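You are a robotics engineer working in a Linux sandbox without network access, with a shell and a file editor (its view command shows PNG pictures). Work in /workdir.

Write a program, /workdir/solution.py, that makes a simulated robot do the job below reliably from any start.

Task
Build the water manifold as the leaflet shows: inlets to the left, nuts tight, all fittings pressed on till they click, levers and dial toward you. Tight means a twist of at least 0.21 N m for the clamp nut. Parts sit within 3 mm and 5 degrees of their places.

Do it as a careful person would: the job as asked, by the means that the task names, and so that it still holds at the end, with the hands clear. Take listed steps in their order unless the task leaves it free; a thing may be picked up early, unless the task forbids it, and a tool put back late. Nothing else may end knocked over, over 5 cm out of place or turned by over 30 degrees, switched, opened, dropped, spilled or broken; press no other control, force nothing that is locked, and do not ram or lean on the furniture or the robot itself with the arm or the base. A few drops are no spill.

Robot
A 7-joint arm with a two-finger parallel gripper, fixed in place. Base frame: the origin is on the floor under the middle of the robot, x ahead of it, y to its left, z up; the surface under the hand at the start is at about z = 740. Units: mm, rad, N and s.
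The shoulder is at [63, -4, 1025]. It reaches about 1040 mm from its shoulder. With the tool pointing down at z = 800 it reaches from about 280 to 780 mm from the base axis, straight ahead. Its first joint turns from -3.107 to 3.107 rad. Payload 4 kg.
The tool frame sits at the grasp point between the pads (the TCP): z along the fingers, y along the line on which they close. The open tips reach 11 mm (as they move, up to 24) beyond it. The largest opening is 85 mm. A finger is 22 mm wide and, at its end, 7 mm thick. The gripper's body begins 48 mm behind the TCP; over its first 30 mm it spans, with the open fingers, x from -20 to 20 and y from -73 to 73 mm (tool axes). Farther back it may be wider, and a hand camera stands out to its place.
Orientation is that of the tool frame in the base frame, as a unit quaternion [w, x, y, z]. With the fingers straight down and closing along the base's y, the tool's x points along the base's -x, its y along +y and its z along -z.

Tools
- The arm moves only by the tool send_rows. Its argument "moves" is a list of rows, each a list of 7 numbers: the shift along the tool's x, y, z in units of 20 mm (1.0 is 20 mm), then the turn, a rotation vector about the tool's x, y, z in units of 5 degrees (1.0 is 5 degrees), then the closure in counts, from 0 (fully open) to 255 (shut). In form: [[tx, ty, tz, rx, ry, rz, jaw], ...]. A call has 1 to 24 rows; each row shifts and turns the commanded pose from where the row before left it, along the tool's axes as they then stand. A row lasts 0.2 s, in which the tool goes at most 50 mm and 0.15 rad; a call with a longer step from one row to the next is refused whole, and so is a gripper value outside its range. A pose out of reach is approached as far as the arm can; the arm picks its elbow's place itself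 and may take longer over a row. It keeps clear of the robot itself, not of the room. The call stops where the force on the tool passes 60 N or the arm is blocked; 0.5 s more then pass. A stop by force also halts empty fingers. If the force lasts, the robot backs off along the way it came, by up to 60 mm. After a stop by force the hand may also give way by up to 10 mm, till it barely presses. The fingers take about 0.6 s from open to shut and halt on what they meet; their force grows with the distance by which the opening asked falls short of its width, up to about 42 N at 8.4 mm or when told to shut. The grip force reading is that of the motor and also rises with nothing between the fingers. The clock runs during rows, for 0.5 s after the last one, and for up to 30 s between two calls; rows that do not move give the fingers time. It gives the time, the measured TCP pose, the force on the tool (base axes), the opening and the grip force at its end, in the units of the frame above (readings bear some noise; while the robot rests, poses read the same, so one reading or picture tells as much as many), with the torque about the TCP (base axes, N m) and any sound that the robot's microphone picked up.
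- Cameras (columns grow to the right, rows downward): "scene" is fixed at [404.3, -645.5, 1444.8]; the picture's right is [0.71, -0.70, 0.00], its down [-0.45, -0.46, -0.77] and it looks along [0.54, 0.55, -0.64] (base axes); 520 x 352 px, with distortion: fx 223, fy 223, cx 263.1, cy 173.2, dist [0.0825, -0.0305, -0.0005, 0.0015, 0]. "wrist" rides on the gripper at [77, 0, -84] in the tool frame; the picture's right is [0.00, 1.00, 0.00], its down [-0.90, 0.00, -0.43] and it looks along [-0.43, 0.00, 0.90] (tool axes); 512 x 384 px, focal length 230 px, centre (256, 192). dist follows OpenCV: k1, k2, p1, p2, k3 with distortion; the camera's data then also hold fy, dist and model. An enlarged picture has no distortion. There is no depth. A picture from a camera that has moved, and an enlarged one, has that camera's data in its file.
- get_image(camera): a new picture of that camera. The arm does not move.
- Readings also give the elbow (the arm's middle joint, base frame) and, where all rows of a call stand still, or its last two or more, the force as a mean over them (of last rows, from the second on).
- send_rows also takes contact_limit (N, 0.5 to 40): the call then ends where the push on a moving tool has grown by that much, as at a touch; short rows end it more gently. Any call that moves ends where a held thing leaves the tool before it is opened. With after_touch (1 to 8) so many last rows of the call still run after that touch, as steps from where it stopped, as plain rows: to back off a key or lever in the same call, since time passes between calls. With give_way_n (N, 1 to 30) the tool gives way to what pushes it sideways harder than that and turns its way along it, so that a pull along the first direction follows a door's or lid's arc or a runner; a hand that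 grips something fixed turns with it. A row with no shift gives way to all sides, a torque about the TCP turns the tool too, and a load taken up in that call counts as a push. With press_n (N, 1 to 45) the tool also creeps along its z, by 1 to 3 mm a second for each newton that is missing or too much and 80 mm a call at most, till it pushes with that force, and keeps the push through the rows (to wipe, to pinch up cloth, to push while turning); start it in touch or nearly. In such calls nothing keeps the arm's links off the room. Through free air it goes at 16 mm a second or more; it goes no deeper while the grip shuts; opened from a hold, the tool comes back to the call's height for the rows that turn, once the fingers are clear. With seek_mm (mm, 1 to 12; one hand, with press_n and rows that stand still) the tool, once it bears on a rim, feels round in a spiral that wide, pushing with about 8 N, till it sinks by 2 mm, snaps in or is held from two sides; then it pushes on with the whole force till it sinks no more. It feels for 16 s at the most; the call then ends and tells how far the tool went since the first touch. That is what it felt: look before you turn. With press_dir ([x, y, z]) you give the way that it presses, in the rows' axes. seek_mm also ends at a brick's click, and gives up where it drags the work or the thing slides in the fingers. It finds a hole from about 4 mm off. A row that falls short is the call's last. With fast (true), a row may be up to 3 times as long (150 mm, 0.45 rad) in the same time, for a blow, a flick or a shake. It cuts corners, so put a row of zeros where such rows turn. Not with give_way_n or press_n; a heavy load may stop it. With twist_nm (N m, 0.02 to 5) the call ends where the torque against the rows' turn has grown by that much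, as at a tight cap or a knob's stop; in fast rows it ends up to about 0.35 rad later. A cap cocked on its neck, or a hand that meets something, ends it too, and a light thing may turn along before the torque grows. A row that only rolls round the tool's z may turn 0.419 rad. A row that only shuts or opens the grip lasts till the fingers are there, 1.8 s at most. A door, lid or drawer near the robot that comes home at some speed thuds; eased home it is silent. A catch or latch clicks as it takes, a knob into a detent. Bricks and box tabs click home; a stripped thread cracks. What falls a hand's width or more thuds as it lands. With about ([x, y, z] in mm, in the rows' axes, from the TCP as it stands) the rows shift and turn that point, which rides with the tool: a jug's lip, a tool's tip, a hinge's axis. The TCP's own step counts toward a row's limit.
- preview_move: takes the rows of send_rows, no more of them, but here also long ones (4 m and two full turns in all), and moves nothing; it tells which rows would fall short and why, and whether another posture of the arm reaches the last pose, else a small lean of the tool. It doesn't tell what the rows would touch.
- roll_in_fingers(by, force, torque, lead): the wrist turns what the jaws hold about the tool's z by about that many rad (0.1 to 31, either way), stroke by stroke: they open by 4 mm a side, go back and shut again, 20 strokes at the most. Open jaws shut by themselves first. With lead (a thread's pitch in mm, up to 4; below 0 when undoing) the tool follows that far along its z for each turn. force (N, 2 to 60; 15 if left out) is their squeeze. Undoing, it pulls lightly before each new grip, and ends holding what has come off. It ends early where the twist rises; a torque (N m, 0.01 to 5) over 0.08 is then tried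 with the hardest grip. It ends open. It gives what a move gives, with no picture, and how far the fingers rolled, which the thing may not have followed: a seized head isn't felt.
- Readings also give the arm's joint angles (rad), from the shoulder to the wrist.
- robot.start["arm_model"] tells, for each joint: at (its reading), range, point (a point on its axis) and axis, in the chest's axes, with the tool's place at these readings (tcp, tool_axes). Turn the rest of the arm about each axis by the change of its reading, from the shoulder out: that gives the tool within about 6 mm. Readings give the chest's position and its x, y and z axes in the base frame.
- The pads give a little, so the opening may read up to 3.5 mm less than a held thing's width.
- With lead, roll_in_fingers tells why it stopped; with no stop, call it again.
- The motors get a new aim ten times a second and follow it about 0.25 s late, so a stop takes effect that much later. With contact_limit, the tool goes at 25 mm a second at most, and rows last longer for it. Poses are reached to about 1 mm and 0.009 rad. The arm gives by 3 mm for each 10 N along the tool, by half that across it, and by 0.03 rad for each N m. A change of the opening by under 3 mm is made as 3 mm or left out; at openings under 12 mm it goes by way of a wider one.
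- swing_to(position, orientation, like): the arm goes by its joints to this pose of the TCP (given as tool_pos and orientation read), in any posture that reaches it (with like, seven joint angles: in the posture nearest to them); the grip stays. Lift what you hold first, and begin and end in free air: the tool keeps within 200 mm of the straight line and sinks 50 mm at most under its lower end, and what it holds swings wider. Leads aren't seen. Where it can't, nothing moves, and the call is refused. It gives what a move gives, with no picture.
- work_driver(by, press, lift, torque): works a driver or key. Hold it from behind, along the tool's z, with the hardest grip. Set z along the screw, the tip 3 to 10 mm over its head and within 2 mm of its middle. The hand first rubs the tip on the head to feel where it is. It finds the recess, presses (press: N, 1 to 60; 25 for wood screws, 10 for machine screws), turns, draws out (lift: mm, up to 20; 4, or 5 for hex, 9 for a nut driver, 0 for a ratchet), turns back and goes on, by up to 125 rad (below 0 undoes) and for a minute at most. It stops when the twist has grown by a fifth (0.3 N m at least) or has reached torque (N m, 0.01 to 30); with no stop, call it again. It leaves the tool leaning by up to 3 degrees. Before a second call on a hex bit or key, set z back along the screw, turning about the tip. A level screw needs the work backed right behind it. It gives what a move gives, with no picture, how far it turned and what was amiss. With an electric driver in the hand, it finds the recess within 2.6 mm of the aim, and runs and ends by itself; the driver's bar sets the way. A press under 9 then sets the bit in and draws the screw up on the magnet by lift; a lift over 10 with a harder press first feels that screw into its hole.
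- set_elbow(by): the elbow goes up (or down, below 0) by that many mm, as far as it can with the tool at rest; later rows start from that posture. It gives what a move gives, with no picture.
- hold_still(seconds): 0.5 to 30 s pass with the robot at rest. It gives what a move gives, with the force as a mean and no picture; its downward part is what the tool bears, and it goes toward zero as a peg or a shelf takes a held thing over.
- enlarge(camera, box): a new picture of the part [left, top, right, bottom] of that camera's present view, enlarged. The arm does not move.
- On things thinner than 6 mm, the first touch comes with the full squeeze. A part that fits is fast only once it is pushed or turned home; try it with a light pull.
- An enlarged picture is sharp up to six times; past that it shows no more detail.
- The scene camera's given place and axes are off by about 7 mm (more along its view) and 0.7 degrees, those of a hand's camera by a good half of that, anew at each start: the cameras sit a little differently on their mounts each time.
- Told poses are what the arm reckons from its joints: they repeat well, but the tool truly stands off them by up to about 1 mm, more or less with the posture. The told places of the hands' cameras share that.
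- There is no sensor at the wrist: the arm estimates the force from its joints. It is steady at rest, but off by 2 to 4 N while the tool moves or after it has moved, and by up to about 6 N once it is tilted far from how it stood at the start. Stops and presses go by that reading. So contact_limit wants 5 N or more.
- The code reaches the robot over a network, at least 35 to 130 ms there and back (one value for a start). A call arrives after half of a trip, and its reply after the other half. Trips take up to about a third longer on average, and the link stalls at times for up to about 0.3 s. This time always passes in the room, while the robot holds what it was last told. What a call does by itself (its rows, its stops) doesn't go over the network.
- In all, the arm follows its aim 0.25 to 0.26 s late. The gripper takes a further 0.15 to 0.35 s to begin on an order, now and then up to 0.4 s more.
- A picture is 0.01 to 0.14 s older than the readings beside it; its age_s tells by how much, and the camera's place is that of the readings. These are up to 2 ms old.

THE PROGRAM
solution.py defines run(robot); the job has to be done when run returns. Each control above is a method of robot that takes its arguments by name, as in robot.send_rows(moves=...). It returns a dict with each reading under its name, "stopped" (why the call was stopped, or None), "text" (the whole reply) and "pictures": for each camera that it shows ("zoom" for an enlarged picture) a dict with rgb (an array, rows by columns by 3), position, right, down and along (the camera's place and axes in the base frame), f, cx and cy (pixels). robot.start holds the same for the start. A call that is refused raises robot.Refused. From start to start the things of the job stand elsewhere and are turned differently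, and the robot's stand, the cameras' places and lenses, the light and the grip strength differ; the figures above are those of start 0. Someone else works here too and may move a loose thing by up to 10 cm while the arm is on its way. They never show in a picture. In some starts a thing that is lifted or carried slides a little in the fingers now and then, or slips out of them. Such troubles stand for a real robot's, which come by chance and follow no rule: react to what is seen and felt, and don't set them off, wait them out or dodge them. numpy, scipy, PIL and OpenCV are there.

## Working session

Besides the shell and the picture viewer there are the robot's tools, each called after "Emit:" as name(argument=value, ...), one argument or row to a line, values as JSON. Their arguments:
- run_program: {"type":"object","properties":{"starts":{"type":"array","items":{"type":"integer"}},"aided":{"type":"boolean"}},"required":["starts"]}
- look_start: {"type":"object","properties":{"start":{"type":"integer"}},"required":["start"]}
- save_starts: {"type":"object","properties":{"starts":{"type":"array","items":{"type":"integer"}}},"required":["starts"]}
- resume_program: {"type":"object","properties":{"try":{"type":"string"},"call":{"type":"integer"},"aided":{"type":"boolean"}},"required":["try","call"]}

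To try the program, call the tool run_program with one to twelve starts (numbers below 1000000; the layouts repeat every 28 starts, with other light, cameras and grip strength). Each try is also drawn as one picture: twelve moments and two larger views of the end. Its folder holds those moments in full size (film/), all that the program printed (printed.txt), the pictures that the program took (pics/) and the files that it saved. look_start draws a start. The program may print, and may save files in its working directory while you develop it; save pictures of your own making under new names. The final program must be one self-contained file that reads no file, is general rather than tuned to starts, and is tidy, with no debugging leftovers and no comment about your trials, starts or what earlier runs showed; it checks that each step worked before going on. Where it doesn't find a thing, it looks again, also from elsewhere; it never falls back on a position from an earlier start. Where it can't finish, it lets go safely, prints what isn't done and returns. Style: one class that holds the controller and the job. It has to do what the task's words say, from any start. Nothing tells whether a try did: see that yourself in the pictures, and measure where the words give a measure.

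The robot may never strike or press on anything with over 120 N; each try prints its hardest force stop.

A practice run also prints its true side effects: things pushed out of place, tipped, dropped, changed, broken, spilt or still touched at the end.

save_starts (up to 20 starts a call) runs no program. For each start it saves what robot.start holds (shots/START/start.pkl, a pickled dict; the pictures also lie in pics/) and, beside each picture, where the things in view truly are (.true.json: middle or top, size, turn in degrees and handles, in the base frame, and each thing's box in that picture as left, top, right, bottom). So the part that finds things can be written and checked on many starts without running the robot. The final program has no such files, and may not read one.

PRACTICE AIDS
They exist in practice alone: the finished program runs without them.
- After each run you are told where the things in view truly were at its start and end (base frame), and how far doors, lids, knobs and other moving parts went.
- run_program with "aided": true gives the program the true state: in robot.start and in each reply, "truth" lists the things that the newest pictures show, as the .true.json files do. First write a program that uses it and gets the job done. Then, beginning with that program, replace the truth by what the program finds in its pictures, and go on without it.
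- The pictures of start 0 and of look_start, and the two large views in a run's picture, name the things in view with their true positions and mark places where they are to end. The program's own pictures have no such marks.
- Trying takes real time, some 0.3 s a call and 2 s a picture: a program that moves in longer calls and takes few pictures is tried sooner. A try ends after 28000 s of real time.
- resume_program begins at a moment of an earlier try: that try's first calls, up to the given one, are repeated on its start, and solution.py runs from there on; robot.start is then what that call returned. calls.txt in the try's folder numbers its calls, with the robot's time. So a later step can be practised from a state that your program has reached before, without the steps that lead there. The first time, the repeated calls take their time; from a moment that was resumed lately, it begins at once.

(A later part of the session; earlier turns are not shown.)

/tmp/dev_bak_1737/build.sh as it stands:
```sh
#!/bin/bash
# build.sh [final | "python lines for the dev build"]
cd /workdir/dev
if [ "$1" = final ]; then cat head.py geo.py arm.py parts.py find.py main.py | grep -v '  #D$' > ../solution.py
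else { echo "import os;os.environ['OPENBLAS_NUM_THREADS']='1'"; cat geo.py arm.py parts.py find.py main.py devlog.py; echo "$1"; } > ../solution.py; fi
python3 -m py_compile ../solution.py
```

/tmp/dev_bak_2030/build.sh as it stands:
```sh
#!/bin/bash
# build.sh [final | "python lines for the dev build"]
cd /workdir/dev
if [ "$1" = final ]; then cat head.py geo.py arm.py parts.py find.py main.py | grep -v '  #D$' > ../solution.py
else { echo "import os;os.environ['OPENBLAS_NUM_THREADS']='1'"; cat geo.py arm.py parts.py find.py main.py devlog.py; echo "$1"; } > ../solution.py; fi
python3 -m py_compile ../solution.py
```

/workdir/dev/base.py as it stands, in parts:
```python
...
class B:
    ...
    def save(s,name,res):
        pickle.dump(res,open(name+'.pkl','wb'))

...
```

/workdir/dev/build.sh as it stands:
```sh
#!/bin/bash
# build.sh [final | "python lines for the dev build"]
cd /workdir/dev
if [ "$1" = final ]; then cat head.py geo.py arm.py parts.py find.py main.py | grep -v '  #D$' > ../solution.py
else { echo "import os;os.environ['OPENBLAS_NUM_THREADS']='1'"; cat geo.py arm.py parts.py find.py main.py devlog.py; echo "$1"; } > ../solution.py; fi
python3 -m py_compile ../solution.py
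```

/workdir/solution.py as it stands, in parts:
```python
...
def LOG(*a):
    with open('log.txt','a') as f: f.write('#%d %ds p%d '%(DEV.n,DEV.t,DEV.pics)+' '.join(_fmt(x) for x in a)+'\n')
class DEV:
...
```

```bash
cd /workdir; cat runs/052_start126/log.txt | awk '/on_bars/{k=$8 $9 $10; gsub(/\.[0-9]/,"",k); if(s[k]++)next}1' | cut -c1-170; ls runs/052_start126/pics | grep png | tr '\n' ' '
```

```text
#0 0s p0 == step 0 red bar cpu 0.59
#0 0s p0 == step 1 blue bar cpu 0.59
#0 0s p0 == step 2 strap cpu 0.60
#0 0s p0 == step 3 strap cpu 0.60
#8 268s p6 find strap ((0.77 0) (0.77 0) (0.77 0) (0.76 0))
#12 287s p9 find strap ((0.77 0) (0.77 0) (0.77 0) (0.76 0))
#37 330s p24 on_bars 0.42 0.54 3 [527.6 -266.6 782.0] [0.1 10.0 0.1] [-10.0 0.1 0.1] -0.25
#37 330s p24 on_bars 0.42 0.67 3 [526.7 -269.2 775.2] [0.1 10.0 0.1] [-10.0 0.1 0.1] -1.61
#37 330s p24 on_bars 0.42 0.50 3 [528.0 -267.9 787.1] [-0.1 9.8 -2.0] [-10.0 -0.1 0.1] 2.14
#37 330s p24 on_bars 0.42 0.53 3 [527.5 -268.2 781.8] [0.2 10.0 1.0] [-10.0 0.2 0.1] -0.96
#37 330s p24 on_bars 0.41 0.52 3 [528.0 -265.6 785.4] [0.1 10.0 0.5] [-10.0 0.1 0.1] -0.14
#37 330s p24 find strap ((1.01 0) (0.94 0) (0.88 0) (0.87 5))
#65 365s p42 find strap ((1.07 0) (1.05 0) (1.04 0) (1.01 0))
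#65 365s p42 plan strap [190.8 -728.0 744.7] rake yaw 224 lean 45 w 68 q [-0.9 0.3 1.0 -0.4]
#71 392s p44 LOST strap [190.8 -728.0 744.7] 0.37 True
#71 392s p44 find strap ((0.73 0) (0.71 0) (0.68 0) (0.66 0))
#80 402s p50 find strap ((0.85 0) (0.75 0) (0.74 0) (0.67 0))
#84 406s p53 find strap ((1.19 0) (1.00 0) (0.81 0) (0.65 0))
#84 406s p53 TROUBLE InterruptedError() ((persist 1998) (advance 1963) (plan 1697))
#92 412s p59 find strap ((0.87 0) (0.82 0) (0.74 0) (0.68 0))
#96 416s p62 find strap ((1.04 0) (0.71 0) (0.70 0) (0.64 0))
#126 452s p77 on_bars 0.42 0.57 3 [527.2 -266.9 778.4] [0.0 10.0 -0.6] [-10.0 0.0 0.1] -0.12
#126 452s p77 on_bars 0.42 0.53 3 [527.4 -269.1 780.4] [0.2 9.9 1.1] [-10.0 0.2 0.1] -1.39
#126 452s p77 on_bars 0.49 0.56 3 [526.0 -273.5 771.0] [-0.3 9.5 -3.0] [-10.0 -0.3 0.1] -3.24
#126 452s p77 find strap ((0.96 17) (0.95 0) (0.92 1) (0.92 3))
#154 486s p95 find strap ((1.07 0) (0.90 0) (0.89 0) (0.81 0))
#154 486s p95 plan strap [191.2 -727.6 744.7] rake yaw 224 lean 45 w 68 q [-0.5 0.2 1.0 -0.3]
#162 517s p97 LOST strap [191.2 -727.6 744.7] 0.37 True
#162 517s p97 find strap ((0.75 0) (0.73 0) (0.70 0) (0.67 0))
#171 527s p103 find strap ((0.92 0) (0.85 0) (0.73 0) (0.66 0))
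#175 531s p106 find strap ((1.10 0) (1.08 0) (0.73 0) (0.70 0))
#175 531s p106 TROUBLE InterruptedError() ((persist 1998) (advance 1963) (plan 1697))
#183 537s p112 find strap ((1.09 0) (0.83 0) (0.76 0) (0.70 0))
#183 537s p112 TROUBLE RuntimeError('no strap can be taken from where it lies') ((do_step 2007) (persist 1998) (advance 1963) (plan 1694))
#187 547s p112 end
214_wrist.png 215_zoom.png 216_zoom.png 219_wrist.png 220_zoom.png 221_zoom.png 224_wrist.png 225_zoom.png 226_zoom.png 230_wrist.png 231_zoom.png 232_zoom.png 234_wrist.png 235_zoom.png 236_zoom.png 238_wrist.png 239_zoom.png 240_zoom.png 245_wrist.png 246_zoom.png 247_zoom.png 251_wrist.png 252_zoom.png 253_zoom.png 258_wrist.png 259_zoom.png 260_zoom.png 262_wrist.png 263_zoom.png 264_zoom.png 266_wrist.png 267_zoom.png 268_zoom.png 270_wrist.png 271_zoom.png 272_zoom.png 275_wrist.png 276_zoom.png 277_zoom.png 281_wrist.png 282_zoom.png 283_zoom.png 289_wrist.png 290_zoom.png 293_wrist.png 294_zoom.png 295_zoom.png 297_wrist.png 298_zoom.png 299_zoom.png 302_wrist.png 303_zoom.png 304_zoom.png 306_wrist.png 307_zoom.png 308_zoom.png 310_wrist.png 311_zoom.png 312_zoom.png 314_wrist.png 315_zoom.png 316_zoom.png 323_wrist.png 324_zoom.png 325_zoom.png 327_wrist.png 328_zoom.png 329_zoom.png 331_wrist.png 332_zoom.png 333_zoom.png 339_wrist.png 340_zoom.png 341_zoom.png 346_wrist.png 347_zoom.png 348_zoom.png 354_wrist.png 355_zoom.png 356_zoom.png 358_wrist.png 359_zoom.png 360_zoom.png 363_wrist.png 364_zoom.png 365_zoom.png 367_wrist.png 368_zoom.png 369_zoom.png 371_wrist.png 372_zoom.png 373_zoom.png 375_wrist.png 376_zoom.png 377_zoom.png 385_wrist.png 386_zoom.png 389_wrist.png 390_zoom.png 391_zoom.png 393_wrist.png 394_zoom.png 395_zoom.png 397_wrist.png 398_zoom.png 399_zoom.png 402_wrist.png 403_zoom.png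 404_zoom.png 406_wrist.png 407_zoom.png 408_zoom.png 
```

View /workdir/runs/052_start126/film.png

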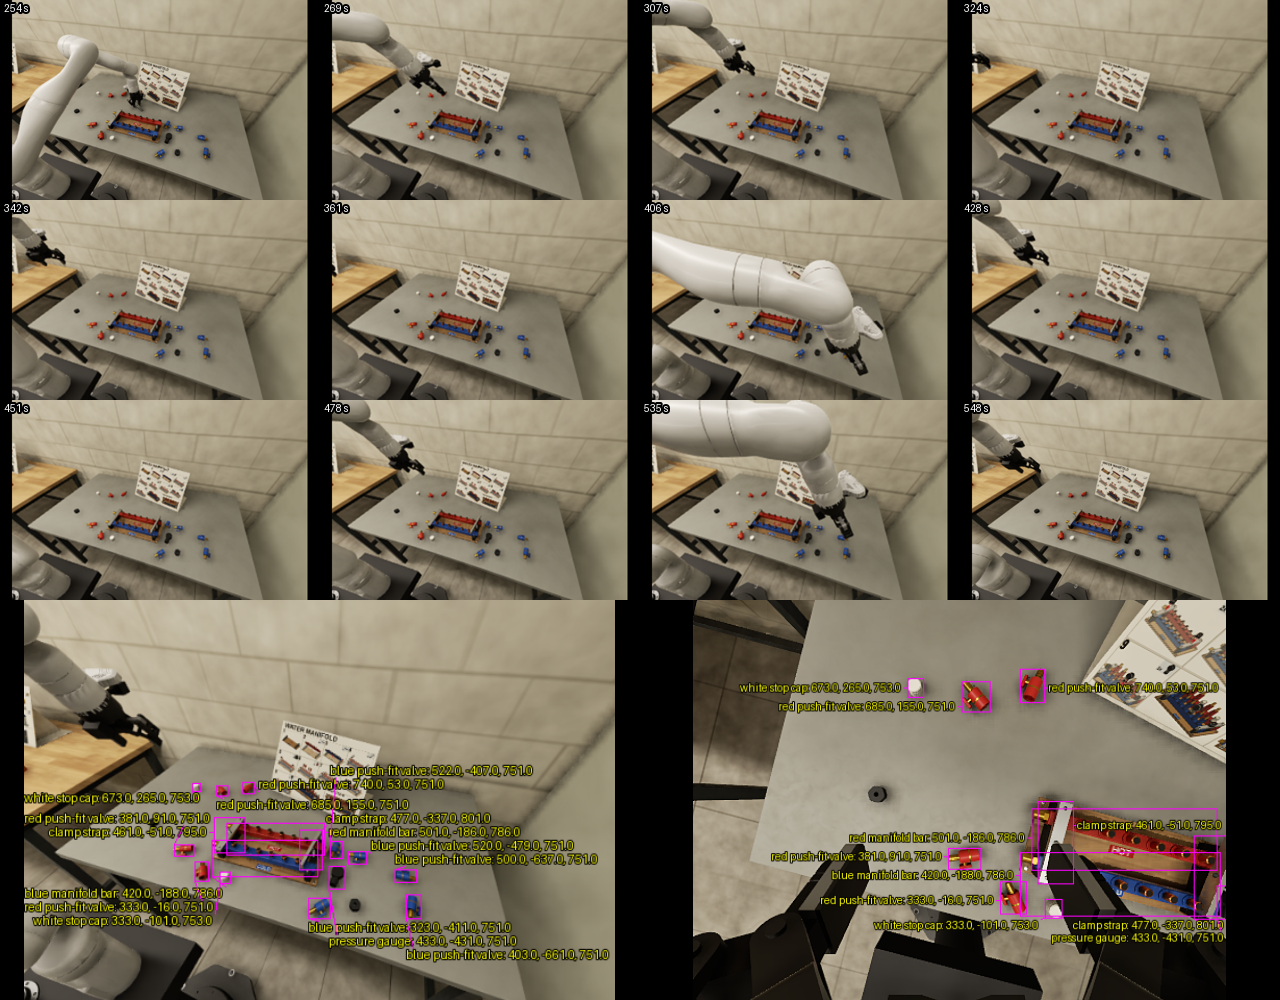

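```bash
cd /workdir; dev/build.sh final; cp solution.py dev/final_053.py; awk 'length>120' solution.py | wc -l; grep -c "DEV\|LOG\|open(" solution.py; diff dev/final_047.py solution.py; ls -l --time-style=full-iso runs/048_start12[3-9]/printed.txt runs/048_start13*/printed.txt | awk '{print $7}' | cut -c1-8 | tr '\n' ' '
```

```text
0
0
586c586,587
<         return np.clip((ndimage.grey_closing(light, int(13 / cell) | 1) - light - 0.15) / 0.3, 0, 1)
---
>         in_steel = np.clip((0.2 - cv2.blur(strength, (int(13 / cell) | 1,) * 2)) / 0.08, 0, 1)
>         return in_steel * np.clip((ndimage.grey_closing(light, int(13 / cell) | 1) - light - 0.15) / 0.3, 0, 1)
758a760
> FALLEN = (10, 10, 10, 2, 10, 10, 0.01)
1119a1122,1142
>     def on_bars(self, kind, views):
>         """Rated poses of a strap that may have fallen on the bars or against them. It takes two places or more."""
>         board = self.named("board")[0]
>         eyes = [view.pose[:3, 3] for view in self.sides(views, board.kind, board.pose)]
>         levels = ((STRAP_SEAT, (0,)), (SADDLE_FLOOR + SPIGOT_TOP, (0,)), (STRAP_SEAT / 2, (20, -20)))
>         for eye, (height, tilts) in product(eyes if len(eyes) > 1 else (), levels):
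>             pictures = [view for view in views if np.linalg.norm(view.pose[:3, 3] - eye) < 5]
>             chart = chart_of(pictures, (*board.middle[:2], self.table + height + 10), (330, 330))
>             near = np.max(np.abs(apply(inverse(board.pose), chart.points)[..., :2]) - BOARD_HALF, axis=2) < 70
>             for other in self.things:
>                 cover(chart, [solid for solid in other.kind.form.solids
>                               if other.kind is kind or solid[0] == PAINT["copper"]], other.pose)
>             for score, guess in search(chart, kind, [turn(Y, tilt) for tilt in tilts], self.table + height, near, 4):
>                 sides, ray = self.sides(views, kind, guess), unit(eye - guess[:3, 3])
>                 for up, tilt in ((0, 0), (12, 0), (-12, 0), (0, 10), (0, -10)) if len(sides) > 1 else ():
>                     start = shift(*(up * ray)) @ guess @ turn(Y, tilt)
>                     pose, found = self.fit(kind, start, sides, FALLEN, FAR_REACHES[1:], frame=start)
>                     gap = self.gap(kind.form, pose)
>                     if abs(gap) < 4:
>                         yield score + found - 0.08, shift(0, 0, -gap) @ pose
> 
1152a1176,1177
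>             elif upset and kind.name == "strap":
>                 yield from self.on_bars(kind, views)
1599c1624
<             if thing.kind.long and self.rests_of(thing.kind, thing.pose)[0][2, :3] @ thing.pose[2, :3] < 0.95:
---
>             if "bar" in thing.kind.name and self.rests_of(thing.kind, thing.pose)[0][2, :3] @ thing.pose[2, :3] < 0.95:
00:23:32 00:23:33 00:23:32 00:32:18 00:23:20 00:23:21 00:23:44 00:23:21 00:23:21 00:23:43 00:23:46 00:23:32 
```

Emit:
run_program(
  starts=[135,136,137,138,139,140,141,142,143,144,145,146],
)

```text
start 135: the program ran to its end; ended at 1951 s after 1124 calls; force stops 0; side effects: none; picture: runs/053_start135/film.png
truly, at the start (base frame, mm): red manifold bar middle [525.0, 491.0, 762.0], turned -43.0 degrees; blue manifold bar middle [402.0, 489.0, 762.0], turned -45.0 degrees; clamp strap middle [293.0, 773.0, 745.0], turned -96.0 degrees; clamp strap middle [748.0, 232.0, 745.0], turned -142.0 degrees; red push-fit valve middle [104.0, 742.0, 751.0], turned 74.0 degrees; red push-fit valve middle [285.0, 255.0, 751.0], turned 119.0 degrees; white stop cap middle [99.0, 432.0, 753.0], turned -98.0 degrees; red push-fit valve middle [171.0, 579.0, 751.0], turned 98.0 degrees; red push-fit valve middle [184.0, 379.0, 751.0], turned 151.0 degrees; white stop cap middle [18.0, 682.0, 753.0], turned -29.0 degrees; blue push-fit valve middle [593.0, 58.0, 751.0], turned 24.0 degrees; blue push-fit valve middle [679.0, 109.0, 751.0], turned 157.0 degrees; blue push-fit valve middle [557.0, 228.0, 751.0], turned 171.0 degrees; pressure gauge middle [648.0, 281.0, 751.0], turned 89.0 degrees; blue push-fit valve middle [786.0, 62.0, 751.0], turned 44.0 degrees; blue push-fit valve middle [357.0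, 179.0, 751.0], turned 69.0 degrees
truly, at the end (base frame, mm): red manifold bar middle [380.0, 398.0, 786.0], turned -45.0 degrees; blue manifold bar middle [323.0, 341.0, 786.0], turned -45.0 degrees; clamp strap middle [468.0, 255.0, 795.0], turned -135.0 degrees; clamp strap middle [255.0, 467.0, 795.0], turned -135.0 degrees; red push-fit valve middle [401.0, 369.0, 822.0], turned -44.0 degrees; red push-fit valve middle [307.0, 463.0, 822.0], turned -45.0 degrees; white stop cap middle [374.0, 405.0, 806.0], turned 8.0 degrees; red push-fit valve middle [338.0, 431.0, 822.0], turned -45.0 degrees; red push-fit valve middle [431.0, 338.0, 822.0], turned -46.0 degrees; white stop cap middle [467.0, 312.0, 806.0], turned 75.0 degrees; blue push-fit valve middle [312.0, 343.0, 822.0], turned -46.0 degrees; blue push-fit valve middle [374.0, 281.0, 822.0], turned -46.0 degrees; blue push-fit valve middle [250.0, 405.0, 822.0], turned -44.0 degrees; pressure gauge middle [348.0, 317.0, 827.0], turned -45.0 degrees; blue push-fit valve middle [405.0, 250.0, 822.0], turned -46.0 degrees; blue push-fit valve middle [281.0, 374.0, 822.0], turned -45.0 degrees

start 136: the program ran to its end; ended at 2550 s after 1468 calls; force stops 0; side effects: none; picture: runs/053_start136/film.png
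truly, at the start (base frame, mm): red manifold bar middle [583.0, 415.0, 762.0], turned -43.0 degrees; blue manifold bar middle [468.0, 411.0, 762.0], turned -46.0 degrees; clamp strap middle [297.0, 725.0, 745.0], turned 131.0 degrees; clamp strap middle [822.0, 195.0, 745.0], turned 84.0 degrees; red push-fit valve middle [375.0, 194.0, 751.0], turned 130.0 degrees; red push-fit valve middle [265.0, 272.0, 751.0], turned -63.0 degrees; white stop cap middle [109.0, 656.0, 753.0], turned -39.0 degrees; red push-fit valve middle [123.0, 728.0, 751.0], turned -47.0 degrees; red push-fit valve middle [196.0, 552.0, 751.0], turned -84.0 degrees; white stop cap middle [55.0, 477.0, 753.0], turned -173.0 degrees; blue push-fit valve middle [585.0, 157.0, 751.0], turned 74.0 degrees; blue push-fit valve middle [331.0, 237.0, 751.0], turned -171.0 degrees; blue push-fit valve middle [560.0, -8.0, 751.0], turned -62.0 degrees; pressure gauge middle [412.0, 144.0, 751.0], turned -161.0 degrees; blue push-fit valve middle [801.0, 46.0, 751.0], turned -33.0 degrees; blue push-fit valve middle [500.0, 91.0, 751.0], turned -106.0 degrees
truly, at the end (base frame, mm): red manifold bar middle [416.0, 363.0, 786.0], turned -45.0 degrees; blue manifold bar middle [359.0, 306.0, 786.0], turned -45.0 degrees; clamp strap middle [290.0, 432.0, 795.0], turned 45.0 degrees; clamp strap middle [503.0, 220.0, 795.0], turned 45.0 degrees; red push-fit valve middle [436.0, 334.0, 822.0], turned -47.0 degrees; red push-fit valve middle [374.0, 396.0, 822.0], turned -46.0 degrees; white stop cap middle [503.0, 276.0, 806.0], turned -89.0 degrees; red push-fit valve middle [467.0, 303.0, 822.0], turned -45.0 degrees; red push-fit valve middle [343.0, 427.0, 822.0], turned -45.0 degrees; white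 stop cap middle [409.0, 369.0, 806.0], turned 172.0 degrees; blue push-fit valve middle [286.0, 370.0, 823.0], turned -45.0 degrees; blue push-fit valve middle [348.0, 308.0, 822.0], turned -45.0 degrees; blue push-fit valve middle [317.0, 339.0, 822.0], turned -45.0 degrees; pressure gauge middle [383.0, 281.0, 827.0], turned -45.0 degrees; blue push-fit valve middle [441.0, 214.0, 822.0], turned -45.0 degrees; blue push-fit valve middle [410.0, 246.0, 822.0], turned -45.0 degrees

start 137: the program ran to its end; ended at 2476 s after 1345 calls; force stops 0; side effects: none; picture: runs/053_start137/film.png
truly, at the start (base frame, mm): red manifold bar middle [540.0, 431.0, 762.0], turned -40.0 degrees; blue manifold bar middle [470.0, 404.0, 762.0], turned -45.0 degrees; clamp strap middle [206.0, 602.0, 745.0], turned 155.0 degrees; clamp strap middle [630.0, 53.0, 745.0], turned -15.0 degrees; red push-fit valve middle [309.0, 638.0, 751.0], turned 103.0 degrees; red push-fit valve middle [94.0, 512.0, 751.0], turned -107.0 degrees; white stop cap middle [266.0, 757.0, 753.0], turned 76.0 degrees; red push-fit valve middle [119.0, 692.0, 751.0], turned 64.0 degrees; red push-fit valve middle [303.0, 265.0, 751.0], turned 174.0 degrees; white stop cap middle [213.0, 504.0, 753.0], turned -140.0 degrees; blue push-fit valve middle [531.0, 172.0, 751.0], turned -60.0 degrees; blue push-fit valve middle [368.0, 173.0, 751.0], turned -144.0 degrees; blue push-fit valve middle [758.0, 293.0, 751.0], turned -85.0 degrees; pressure gauge middle [723.0, 175.0, 751.0], turned 112.0 degrees; blue push-fit valve middle [718.0, -28.0, 751.0], turned -28.0 degrees; blue push-fit valve middle [433.0, 89.0, 751.0], turned 39.0 degrees
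truly, at the end (base frame, mm): red manifold bar middle [416.0, 362.0, 786.0], turned -45.0 degrees; blue manifold bar middle [358.0, 306.0, 786.0], turned -45.0 degrees; clamp strap middle [291.0, 432.0, 795.0], turned -135.0 degrees; clamp strap middle [503.0, 219.0, 795.0], turned 45.0 degrees; red push-fit valve middle [436.0, 333.0, 822.0], turned -45.0 degrees; red push-fit valve middle [467.0, 302.0, 822.0], turned -44.0 degrees; white stop cap middle [503.0, 275.0, 806.0], turned -42.0 degrees; red push-fit valve middle [343.0, 427.0, 822.0], turned -45.0 degrees; red push-fit valve middle [374.0, 396.0, 822.0], turned -45.0 degrees; white stop cap middle [410.0, 369.0, 806.0], turned -154.0 degrees; blue push-fit valve middle [409.0, 246.0, 822.0], turned -45.0 degrees; blue push-fit valve middle [285.0, 370.0, 822.0], turned -45.0 degrees; blue push-fit valve middle [347.0, 308.0, 822.0], turned -43.0 degrees; pressure gauge middle [383.0, 281.0, 827.0], turned -45.0 degrees; blue push-fit valve middle [441.0, 215.0, 822.0], turned -45.0 degrees; blue push-fit valve middle [316.0, 339.0, 822.0], turned -45.0 degrees

start 138: the program ran to its end; ended at 2017 s after 1184 calls; force stops 0; side effects: none; picture: runs/053_start138/film.png
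truly, at the start (base frame, mm): red manifold bar middle [546.0, 409.0, 762.0], turned -45.0 degrees; blue manifold bar middle [506.0, 368.0, 762.0], turned -45.0 degrees; clamp strap middle [329.0, 528.0, 745.0], turned 39.0 degrees; clamp strap middle [614.0, 11.0, 745.0], turned -45.0 degrees; red push-fit valve middle [387.0, 189.0, 751.0], turned -161.0 degrees; red push-fit valve middle [146.0, 763.0, 751.0], turned -50.0 degrees; white stop cap middle [255.0, 669.0, 753.0], turned -5.0 degrees; red push-fit valve middle [51.0, 488.0, 751.0], turned -144.0 degrees; red push-fit valve middle [141.0, 425.0, 751.0], turned -27.0 degrees; white stop cap middle [47.0, 580.0, 753.0], turned -154.0 degrees; blue push-fit valve middle [662.0, 397.0, 751.0], turned 130.0 degrees; blue push-fit valve middle [632.0, 89.0, 751.0], turned -66.0 degrees; blue push-fit valve middle [679.0, 176.0, 751.0], turned 68.0 degrees; pressure gauge middle [816.0, 113.0, 751.0], turned 48.0 degrees; blue push-fit valve middle [746.0, 218.0, 751.0], turned -2.0 degrees; blue push-fit valve middle [769.0, -101.0, 751.0], turned -18.0 degrees
truly, at the end (base frame, mm): red manifold bar middle [450.0, 328.0, 786.0], turned -45.0 degrees; blue manifold bar middle [393.0, 272.0, 786.0], turned -45.0 degrees; clamp strap middle [326.0, 397.0, 795.0], turned 45.0 degrees; clamp strap middle [538.0, 184.0, 795.0], turned 45.0 degrees; red push-fit valve middle [409.0, 361.0, 822.0], turned -45.0 degrees; red push-fit valve middle [377.0, 392.0, 822.0], turned -45.0 degrees; white stop cap middle [444.0, 334.0, 806.0], turned -21.0 degrees; red push-fit valve middle [502.0, 268.0, 822.0], turned -44.0 degrees; red push-fit valve middle [471.0, 299.0, 822.0], turned -44.0 degrees; white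 stop cap middle [538.0, 241.0, 806.0], turned -167.0 degrees; blue push-fit valve middle [383.0, 273.0, 822.0], turned -45.0 degrees; blue push-fit valve middle [320.0, 336.0, 822.0], turned -45.0 degrees; blue push-fit valve middle [445.0, 211.0, 822.0], turned -45.0 degrees; pressure gauge middle [418.0, 247.0, 827.0], turned -45.0 degrees; blue push-fit valve middle [351.0, 305.0, 822.0], turned -44.0 degrees; blue push-fit valve middle [476.0, 180.0, 822.0], turned -45.0 degrees

start 139: the program ran to its end; ended at 1940 s after 1173 calls; force stops 0; side effects: none; picture: runs/053_start139/film.png
truly, at the start (base frame, mm): red manifold bar middle [619.0, 22.0, 762.0], turned -89.0 degrees; blue manifold bar middle [568.0, 3.0, 762.0], turned -90.0 degrees; clamp strap middle [667.0, 316.0, 745.0], turned -88.0 degrees; clamp strap middle [590.0, -282.0, 745.0], turned 97.0 degrees; red push-fit valve middle [400.0, 523.0, 751.0], turned 105.0 degrees; red push-fit valve middle [515.0, 312.0, 751.0], turned 4.0 degrees; white stop cap middle [709.0, 408.0, 753.0], turned 1.0 degrees; red push-fit valve middle [591.0, 259.0, 751.0], turned -119.0 degrees; red push-fit valve middle [506.0, 401.0, 751.0], turned -47.0 degrees; white stop cap middle [370.0, 262.0, 753.0], turned -80.0 degrees; blue push-fit valve middle [363.0, 89.0, 751.0], turned 16.0 degrees; blue push-fit valve middle [384.0, -417.0, 751.0], turned 135.0 degrees; blue push-fit valve middle [608.0, -446.0, 751.0], turned -66.0 degrees; pressure gauge middle [576.0, -537.0, 751.0], turned -15.0 degrees; blue push-fit valve middle [361.0, -232.0, 751.0], turned -1.0 degrees; blue push-fit valve middle [484.0, -498.0, 751.0], turned 34.0 degrees
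truly, at the end (base frame, mm): red manifold bar middle [501.0, 13.0, 786.0], turned -90.0 degrees; blue manifold bar middle [420.0, 13.0, 786.0], turned -90.0 degrees; clamp strap middle [461.0, -150.0, 795.0], turned 180.0 degrees; clamp strap middle [461.0, 150.0, 795.0], turned 180.0 degrees; red push-fit valve middle [494.0, -66.0, 822.0], turned -91.0 degrees; red push-fit valve middle [494.0, 110.0, 822.0], turned -90.0 degrees; white stop cap middle [501.0, -110.0, 806.0], turned 59.0 degrees; red push-fit valve middle [494.0, 66.0, 822.0], turned -88.0 degrees; red push-fit valve middle [494.0, -22.0, 822.0], turned -89.0 degrees; white stop cap middle [501.0, 22.0, 806.0], turned -138.0 degrees; blue push-fit valve middle [414.0, 66.0, 822.0], turned -89.0 degrees; blue push-fit valve middle [414.0, 22.0, 822.0], turned -90.0 degrees; blue push-fit valve middle [414.0, -66.0, 822.0], turned -90.0 degrees; pressure gauge middle [420.0, -22.0, 827.0], turned -90.0 degrees; blue push-fit valve middle [413.0, 110.0, 822.0], turned -89.0 degrees; blue push-fit valve middle [414.0, -109.0, 822.0], turned -90.0 degrees

start 140: the program ran to its end; ended at 2076 s after 1074 calls; force stops 0; side effects: none; picture: runs/053_start140/film.png
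truly, at the start (base frame, mm): red manifold bar middle [625.0, 53.0, 762.0], turned -90.0 degrees; blue manifold bar middle [568.0, 53.0, 762.0], turned -90.0 degrees; clamp strap middle [578.0, 359.0, 745.0], turned -48.0 degrees; clamp strap middle [577.0, -201.0, 745.0], turned -177.0 degrees; red push-fit valve middle [453.0, 433.0, 751.0], turned -12.0 degrees; red push-fit valve middle [683.0, 542.0, 751.0], turned -56.0 degrees; white stop cap middle [321.0, 275.0, 753.0], turned -38.0 degrees; red push-fit valve middle [712.0, 467.0, 751.0], turned 0.0 degrees; red push-fit valve middle [675.0, 138.0, 751.0], turned -178.0 degrees; white stop cap middle [320.0, 154.0, 753.0], turned -30.0 degrees; blue push-fit valve middle [457.0, -201.0, 751.0], turned 180.0 degrees; blue push-fit valve middle [693.0, -18.0, 751.0], turned -100.0 degrees; blue push-fit valve middle [364.0, -73.0, 751.0], turned -8.0 degrees; pressure gauge middle [371.0, -135.0, 751.0], turned 8.0 degrees; blue push-fit valve middle [477.0, -382.0, 751.0], turned -92.0 degrees; blue push-fit valve middle [448.0, -139.0, 753.0], turned -98.0 degrees
truly, at the end (base frame, mm): red manifold bar middle [500.0, 64.0, 786.0], turned -90.0 degrees; blue manifold bar middle [419.0, 62.0, 786.0], turned -90.0 degrees; clamp strap middle [461.0, -101.0, 795.0], turned -180.0 degrees; clamp strap middle [461.0, 199.0, 795.0], turned -180.0 degrees; red push-fit valve middle [494.0, 117.0, 822.0], turned -90.0 degrees; red push-fit valve middle [494.0, -15.0, 822.0], turned -89.0 degrees; white stop cap middle [500.0, -59.0, 806.0], turned 25.0 degrees; red push-fit valve middle [494.0, 29.0, 822.0], turned -90.0 degrees; red push-fit valve middle [494.0, 161.0, 822.0], turned -90.0 degrees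; white stop cap middle [500.0, 73.0, 806.0], turned 30.0 degrees; blue push-fit valve middle [413.0, 71.0, 822.0], turned -91.0 degrees; blue push-fit valve middle [413.0, 159.0, 823.0], turned -92.0 degrees; blue push-fit valve middle [413.0, -61.0, 823.0], turned -89.0 degrees; pressure gauge middle [419.0, 27.0, 827.0], turned -90.0 degrees; blue push-fit valve middle [413.0, 115.0, 822.0], turned -90.0 degrees; blue push-fit valve middle [413.0, -17.0, 822.0], turned -91.0 degrees

start 141: the program ran to its end; ended at 2047 s after 1176 calls; force stops 0; side effects: none; picture: runs/053_start141/film.png
truly, at the start (base frame, mm): red manifold bar middle [675.0, 3.0, 762.0], turned -90.0 degrees; blue manifold bar middle [618.0, 3.0, 762.0], turned -90.0 degrees; clamp strap middle [769.0, 368.0, 745.0], turned -73.0 degrees; clamp strap middle [605.0, -532.0, 745.0], turned -16.0 degrees; red push-fit valve middle [363.0, -84.0, 751.0], turned 21.0 degrees; red push-fit valve middle [568.0, 392.0, 751.0], turned -19.0 degrees; white stop cap middle [674.0, 382.0, 753.0], turned 143.0 degrees; red push-fit valve middle [682.0, 263.0, 751.0], turned 135.0 degrees; red push-fit valve middle [408.0, 321.0, 751.0], turned 141.0 degrees; white stop cap middle [744.0, 87.0, 753.0], turned -93.0 degrees; blue push-fit valve middle [367.0, -237.0, 751.0], turned -165.0 degrees; blue push-fit valve middle [543.0, -346.0, 751.0], turned 58.0 degrees; blue push-fit valve middle [757.0, -275.0, 751.0], turned 158.0 degrees; pressure gauge middle [634.0, -264.0, 751.0], turned 121.0 degrees; blue push-fit valve middle [618.0, -373.0, 751.0], turned -178.0 degrees; blue push-fit valve middle [608.0, -447.0, 751.0], turned 64.0 degrees
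truly, at the end (base frame, mm): red manifold bar middle [551.0, 13.0, 786.0], turned -90.0 degrees; blue manifold bar middle [470.0, 13.0, 786.0], turned -90.0 degrees; clamp strap middle [511.0, -150.0, 795.0], turned 180.0 degrees; clamp strap middle [510.0, 150.0, 795.0], turned 0.0 degrees; red push-fit valve middle [544.0, 110.0, 822.0], turned -90.0 degrees; red push-fit valve middle [544.0, -22.0, 822.0], turned -91.0 degrees; white stop cap middle [551.0, -110.0, 806.0], turned -156.0 degrees; red push-fit valve middle [544.0, -66.0, 822.0], turned -90.0 degrees; red push-fit valve middle [544.0, 66.0, 822.0], turned -91.0 degrees; white stop cap middle [551.0, 22.0, 806.0], turned -91.0 degrees; blue push-fit valve middle [464.0, 110.0, 822.0], turned -90.0 degrees; blue push-fit valve middle [464.0, 22.0, 823.0], turned -91.0 degrees; blue push-fit valve middle [464.0, -66.0, 822.0], turned -90.0 degrees; pressure gauge middle [470.0, -22.0, 827.0], turned -90.0 degrees; blue push-fit valve middle [464.0, 66.0, 822.0], turned -91.0 degrees; blue push-fit valve middle [464.0, -110.0, 823.0], turned -91.0 degrees

start 142: the program ran to its end; ended at 2148 s after 1202 calls; force stops 1, the hardest at 60 N; side effects: none; picture: runs/053_start142/film.png
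truly, at the start (base frame, mm): red manifold bar middle [678.0, 126.0, 762.0], turned -89.0 degrees; blue manifold bar middle [622.0, 114.0, 762.0], turned -88.0 degrees; clamp strap middle [700.0, 499.0, 745.0], turned -70.0 degrees; clamp strap middle [711.0, -150.0, 745.0], turned 54.0 degrees; red push-fit valve middle [451.0, 590.0, 751.0], turned 77.0 degrees; red push-fit valve middle [632.0, 659.0, 751.0], turned 94.0 degrees; white stop cap middle [586.0, 356.0, 753.0], turned 126.0 degrees; red push-fit valve middle [428.0, 460.0, 751.0], turned 84.0 degrees; red push-fit valve middle [748.0, 283.0, 751.0], turned 3.0 degrees; white stop cap middle [390.0, 135.0, 753.0], turned 89.0 degrees; blue push-fit valve middle [492.0, -214.0, 751.0], turned -72.0 degrees; blue push-fit valve middle [608.0, -253.0, 751.0], turned 115.0 degrees; blue push-fit valve middle [383.0, 50.0, 751.0], turned 140.0 degrees; pressure gauge middle [389.0, -127.0, 751.0], turned -11.0 degrees; blue push-fit valve middle [473.0, -310.0, 751.0], turned -58.0 degrees; blue push-fit valve middle [379.0, -317.0, 751.0], turned 164.0 degrees
truly, at the end (base frame, mm): red manifold bar middle [551.0, 112.0, 786.0], turned -90.0 degrees; blue manifold bar middle [469.0, 112.0, 786.0], turned -90.0 degrees; clamp strap middle [510.0, -50.0, 795.0], turned -180.0 degrees; clamp strap middle [511.0, 250.0, 795.0], turned 0.0 degrees; red push-fit valve middle [544.0, 78.0, 822.0], turned -92.0 degrees; red push-fit valve middle [544.0, 33.0, 822.0], turned -91.0 degrees; white stop cap middle [551.0, -11.0, 806.0], turned -177.0 degrees; red push-fit valve middle [544.0, 165.0, 822.0], turned -90.0 degrees; red push-fit valve middle [544.0, 210.0, 822.0], turned -91.0 degrees; white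 stop cap middle [551.0, 121.0, 806.0], turned 130.0 degrees; blue push-fit valve middle [463.0, 209.0, 822.0], turned -91.0 degrees; blue push-fit valve middle [463.0, -11.0, 822.0], turned -90.0 degrees; blue push-fit valve middle [463.0, 33.0, 822.0], turned -88.0 degrees; pressure gauge middle [469.0, 77.0, 827.0], turned -89.0 degrees; blue push-fit valve middle [463.0, 121.0, 822.0], turned -89.0 degrees; blue push-fit valve middle [463.0, 165.0, 822.0], turned -90.0 degrees

start 143: the program ran to its end; ended at 1939 s after 1095 calls; force stops 0; side effects: none; picture: runs/053_start143/film.png
truly, at the start (base frame, mm): red manifold bar middle [625.0, -47.0, 762.0], turned -90.0 degrees; blue manifold bar middle [560.0, -16.0, 762.0], turned 94.0 degrees; clamp strap middle [649.0, 316.0, 745.0], turned -75.0 degrees; clamp strap middle [466.0, -529.0, 745.0], turned -69.0 degrees; red push-fit valve middle [581.0, 442.0, 751.0], turned -115.0 degrees; red push-fit valve middle [445.0, 359.0, 751.0], turned -126.0 degrees; white stop cap middle [552.0, 294.0, 753.0], turned -161.0 degrees; red push-fit valve middle [471.0, 270.0, 751.0], turned 10.0 degrees; red push-fit valve middle [434.0, 184.0, 751.0], turned 12.0 degrees; white stop cap middle [336.0, 43.0, 753.0], turned 40.0 degrees; blue push-fit valve middle [359.0, -22.0, 751.0], turned 1.0 degrees; blue push-fit valve middle [413.0, -322.0, 751.0], turned 25.0 degrees; blue push-fit valve middle [336.0, -392.0, 751.0], turned 9.0 degrees; pressure gauge middle [345.0, -497.0, 751.0], turned 128.0 degrees; blue push-fit valve middle [316.0, -279.0, 751.0], turned 106.0 degrees; blue push-fit valve middle [677.0, 24.0, 751.0], turned 95.0 degrees
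truly, at the end (base frame, mm): red manifold bar middle [501.0, -38.0, 786.0], turned -90.0 degrees; blue manifold bar middle [420.0, -38.0, 786.0], turned -90.0 degrees; clamp strap middle [461.0, 99.0, 795.0], turned -180.0 degrees; clamp strap middle [461.0, -200.0, 795.0], turned 0.0 degrees; red push-fit valve middle [495.0, -117.0, 822.0], turned -91.0 degrees; red push-fit valve middle [494.0, -73.0, 822.0], turned -91.0 degrees; white stop cap middle [501.0, -161.0, 806.0], turned 135.0 degrees; red push-fit valve middle [494.0, 59.0, 822.0], turned -91.0 degrees; red push-fit valve middle [494.0, 15.0, 822.0], turned -91.0 degrees; white stop cap middle [501.0, -29.0, 806.0], turned -19.0 degrees; blue push-fit valve middle [413.0, 59.0, 822.0], turned -89.0 degrees; blue push-fit valve middle [413.0, 15.0, 822.0], turned -91.0 degrees; blue push-fit valve middle [414.0, -117.0, 822.0], turned -90.0 degrees; pressure gauge middle [420.0, -73.0, 827.0], turned -89.0 degrees; blue push-fit valve middle [413.0, -29.0, 822.0], turned -90.0 degrees; blue push-fit valve middle [414.0, -161.0, 822.0], turned -90.0 degrees

start 144: the program ran to its end; ended at 2007 s after 1172 calls; force stops 0; side effects: none; picture: runs/053_start144/film.png
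truly, at the start (base frame, mm): red manifold bar middle [487.0, 466.0, 762.0], turned -46.0 degrees; blue manifold bar middle [464.0, 413.0, 762.0], turned -46.0 degrees; clamp strap middle [275.0, 672.0, 745.0], turned -173.0 degrees; clamp strap middle [779.0, 306.0, 745.0], turned -76.0 degrees; red push-fit valve middle [218.0, 318.0, 751.0], turned -6.0 degrees; red push-fit valve middle [125.0, 484.0, 751.0], turned 85.0 degrees; white stop cap middle [199.0, 747.0, 753.0], turned -20.0 degrees; red push-fit valve middle [8.0, 535.0, 751.0], turned 3.0 degrees; red push-fit valve middle [105.0, 594.0, 751.0], turned 42.0 degrees; white stop cap middle [-44.0, 678.0, 753.0], turned 72.0 degrees; blue push-fit valve middle [629.0, 250.0, 751.0], turned -62.0 degrees; blue push-fit valve middle [582.0, 177.0, 751.0], turned -43.0 degrees; blue push-fit valve middle [511.0, 135.0, 751.0], turned -49.0 degrees; pressure gauge middle [608.0, 410.0, 751.0], turned -64.0 degrees; blue push-fit valve middle [719.0, 164.0, 751.0], turned 131.0 degrees; blue push-fit valve middle [426.0, 168.0, 751.0], turned 139.0 degrees
truly, at the end (base frame, mm): red manifold bar middle [380.0, 398.0, 786.0], turned -45.0 degrees; blue manifold bar middle [323.0, 342.0, 786.0], turned -45.0 degrees; clamp strap middle [255.0, 467.0, 795.0], turned 45.0 degrees; clamp strap middle [468.0, 255.0, 795.0], turned 45.0 degrees; red push-fit valve middle [338.0, 431.0, 822.0], turned -46.0 degrees; red push-fit valve middle [400.0, 369.0, 822.0], turned -46.0 degrees; white stop cap middle [467.0, 311.0, 806.0], turned 89.0 degrees; red push-fit valve middle [431.0, 338.0, 822.0], turned -46.0 degrees; red push-fit valve middle [307.0, 463.0, 822.0], turned -47.0 degrees; white stop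 cap middle [374.0, 405.0, 806.0], turned 178.0 degrees; blue push-fit valve middle [312.0, 344.0, 822.0], turned -46.0 degrees; blue push-fit valve middle [249.0, 406.0, 822.0], turned -45.0 degrees; blue push-fit valve middle [281.0, 375.0, 822.0], turned -46.0 degrees; pressure gauge middle [348.0, 317.0, 827.0], turned -44.0 degrees; blue push-fit valve middle [406.0, 251.0, 822.0], turned -46.0 degrees; blue push-fit valve middle [374.0, 282.0, 822.0], turned -45.0 degrees

start 145: the program ran to its end; ended at 2009 s after 1187 calls; force stops 0; side effects: none; picture: runs/053_start145/film.png
truly, at the start (base frame, mm): red manifold bar middle [624.0, 31.0, 762.0], turned -90.0 degrees; blue manifold bar middle [571.0, 53.0, 762.0], turned -90.0 degrees; clamp strap middle [389.0, 288.0, 745.0], turned -20.0 degrees; clamp strap middle [414.0, -458.0, 745.0], turned 91.0 degrees; red push-fit valve middle [361.0, 102.0, 751.0], turned 166.0 degrees; red push-fit valve middle [548.0, 329.0, 751.0], turned 96.0 degrees; white stop cap middle [402.0, 407.0, 753.0], turned 121.0 degrees; red push-fit valve middle [521.0, 454.0, 751.0], turned 131.0 degrees; red push-fit valve middle [704.0, 381.0, 751.0], turned 3.0 degrees; white stop cap middle [309.0, 176.0, 753.0], turned -66.0 degrees; blue push-fit valve middle [510.0, -219.0, 751.0], turned 154.0 degrees; blue push-fit valve middle [622.0, -192.0, 751.0], turned 66.0 degrees; blue push-fit valve middle [331.0, -110.0, 751.0], turned 135.0 degrees; pressure gauge middle [704.0, -213.0, 751.0], turned -161.0 degrees; blue push-fit valve middle [571.0, -437.0, 751.0], turned 122.0 degrees; blue push-fit valve middle [525.0, -300.0, 751.0], turned 3.0 degrees
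truly, at the end (base frame, mm): red manifold bar middle [501.0, 64.0, 786.0], turned -90.0 degrees; blue manifold bar middle [420.0, 64.0, 786.0], turned -90.0 degrees; clamp strap middle [461.0, 200.0, 795.0], turned 0.0 degrees; clamp strap middle [461.0, -99.0, 795.0], turned 180.0 degrees; red push-fit valve middle [494.0, 161.0, 822.0], turned -89.0 degrees; red push-fit valve middle [494.0, 29.0, 822.0], turned -89.0 degrees; white stop cap middle [501.0, -59.0, 806.0], turned -150.0 degrees; red push-fit valve middle [494.0, -15.0, 822.0], turned -90.0 degrees; red push-fit valve middle [494.0, 117.0, 822.0], turned -90.0 degrees; white stop cap middle [501.0, 73.0, 806.0], turned -2.0 degrees; blue push-fit valve middle [414.0, 161.0, 822.0], turned -88.0 degrees; blue push-fit valve middle [414.0, -15.0, 822.0], turned -90.0 degrees; blue push-fit valve middle [414.0, 73.0, 822.0], turned -89.0 degrees; pressure gauge middle [420.0, 29.0, 827.0], turned -90.0 degrees; blue push-fit valve middle [414.0, -59.0, 822.0], turned -90.0 degrees; blue push-fit valve middle [414.0, 117.0, 822.0], turned -90.0 degrees

start 146: the program ran to its end; ended at 2536 s after 1518 calls; force stops 0; side effects: none; picture: runs/053_start146/film.png
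truly, at the start (base frame, mm): red manifold bar middle [475.0, 550.0, 762.0], turned -45.0 degrees; blue manifold bar middle [435.0, 510.0, 762.0], turned -45.0 degrees; clamp strap middle [126.0, 809.0, 745.0], turned 156.0 degrees; clamp strap middle [746.0, 198.0, 745.0], turned -61.0 degrees; red push-fit valve middle [178.0, 602.0, 751.0], turned 93.0 degrees; red push-fit valve middle [221.0, 849.0, 751.0], turned -132.0 degrees; white stop cap middle [428.0, 694.0, 753.0], turned -75.0 degrees; red push-fit valve middle [127.0, 647.0, 751.0], turned -61.0 degrees; red push-fit valve middle [241.0, 409.0, 751.0], turned -5.0 degrees; white stop cap middle [45.0, 656.0, 753.0], turned -10.0 degrees; blue push-fit valve middle [567.0, 110.0, 751.0], turned 91.0 degrees; blue push-fit valve middle [729.0, 367.0, 751.0], turned 131.0 degrees; blue push-fit valve middle [574.0, 254.0, 751.0], turned 112.0 degrees; pressure gauge middle [401.0, 200.0, 751.0], turned -155.0 degrees; blue push-fit valve middle [476.0, 128.0, 751.0], turned -96.0 degrees; blue push-fit valve middle [496.0, 646.0, 751.0], turned 65.0 degrees
truly, at the end (base frame, mm): red manifold bar middle [381.0, 469.0, 786.0], turned -45.0 degrees; blue manifold bar middle [324.0, 412.0, 786.0], turned -45.0 degrees; clamp strap middle [468.0, 325.0, 795.0], turned 45.0 degrees; clamp strap middle [256.0, 537.0, 795.0], turned 45.0 degrees; red push-fit valve middle [401.0, 440.0, 822.0], turned -45.0 degrees; red push-fit valve middle [432.0, 409.0, 822.0], turned -46.0 degrees; white stop cap middle [468.0, 382.0, 806.0], turned -121.0 degrees; red push-fit valve middle [308.0, 533.0, 822.0], turned -45.0 degrees; red push-fit valve middle [339.0, 502.0, 822.0], turned -45.0 degrees; white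 stop cap middle [374.0, 475.0, 806.0], turned 92.0 degrees; blue push-fit valve middle [251.0, 476.0, 822.0], turned -45.0 degrees; blue push-fit valve middle [406.0, 320.0, 822.0], turned -46.0 degrees; blue push-fit valve middle [313.0, 414.0, 822.0], turned -45.0 degrees; pressure gauge middle [349.0, 387.0, 827.0], turned -45.0 degrees; blue push-fit valve middle [375.0, 351.0, 822.0], turned -45.0 degrees; blue push-fit valve middle [282.0, 445.0, 822.0], turned -46.0 degrees
```

```bash
cd /workdir; cmp solution.py dev/final_053.py && cmp solution.py runs/053_start135/solution.py && echo "solution.py = validated build"; for d in runs/053_*; do echo "$d printed:$(wc -c <$d/printed.txt) rolls:$(grep -c roll_in $d/calls.txt) wrist:$(grep -c get_image $d/calls.txt) zoom:$(grep -c enlarge $d/calls.txt) $(awk '/get_image/{n=0} /enlarge/{n++; if(n==2 && $2>130) printf "%d ",$2}' $d/calls.txt)"; done; grep -v "send_rows$\|get_image$\|enlarge$" runs/053_start142/calls.txt | head -20
python3 - <<'EOF'
from PIL import Image, ImageDraw
import glob
W=Image.new('RGB',(1600,1020))
for i,d in enumerate(sorted(glob.glob('/workdir/runs/053_*'))):
    f=sorted(glob.glob(d+'/pics/*_wrist.png'),key=lambda p:int(p.split('/')[-1].split('_')[0]))
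    m=Image.open(d+'/film.png').convert('RGB')
    e=Image.open(sorted(glob.glob(d+'/film/*.png'))[-1]).convert('RGB')
    if i==0: print(e.size,m.size)
    w,h=e.size;c=e.crop((int(.2*w),int(.3*h),int(.72*w),int(.92*h))).resize((400,340),Image.LANCZOS)
    ImageDraw.Draw(c).text((3,3),d[-8:],fill=(255,255,0));W.paste(c,(400*(i%4),340*(i//4)))
W.save('/tmp/a.png')
EOF
```

```text
solution.py = validated build
runs/053_start135 printed:0 rolls:6 wrist:112 zoom:106 
runs/053_start136 printed:0 rolls:6 wrist:143 zoom:147 2000 2076 2102 2269 
runs/053_start137 printed:0 rolls:6 wrist:128 zoom:123 1488 
runs/053_start138 printed:0 rolls:6 wrist:113 zoom:107 
runs/053_start139 printed:0 rolls:6 wrist:112 zoom:106 
runs/053_start140 printed:0 rolls:6 wrist:110 zoom:110 
runs/053_start141 printed:0 rolls:6 wrist:112 zoom:108 223 226 
runs/053_start142 printed:0 rolls:6 wrist:116 zoom:114 280 283 1360 1602 
runs/053_start143 printed:0 rolls:6 wrist:109 zoom:104 1713 
runs/053_start144 printed:0 rolls:6 wrist:111 zoom:105 
runs/053_start145 printed:0 rolls:6 wrist:111 zoom:106 1369 
runs/053_start146 printed:0 rolls:6 wrist:147 zoom:147 951 1362 1415 1744 1748 1753 
1 8.2 s swing_to
21 29.9 s set_elbow
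268 467.6 s roll_in_fingers
269 527.3 s roll_in_fingers
270 592.1 s roll_in_fingers
298 693.7 s roll_in_fingers
299 754.0 s roll_in_fingers
300 808.2 s roll_in_fingers
389 949.5 s set_elbow
454 1049.9 s set_elbow
481 1101.8 s set_elbow
549 1214.5 s set_elbow
564 1244.4 s set_elbow
725 1478.0 s set_elbow
793 1571.8 s set_elbow
892 1722.1 s set_elbow
909 1747.6 s set_elbow
1085 2005.0 s set_elbow
1128 2065.9 s set_elbow
(640, 400) (1280, 1000)
```

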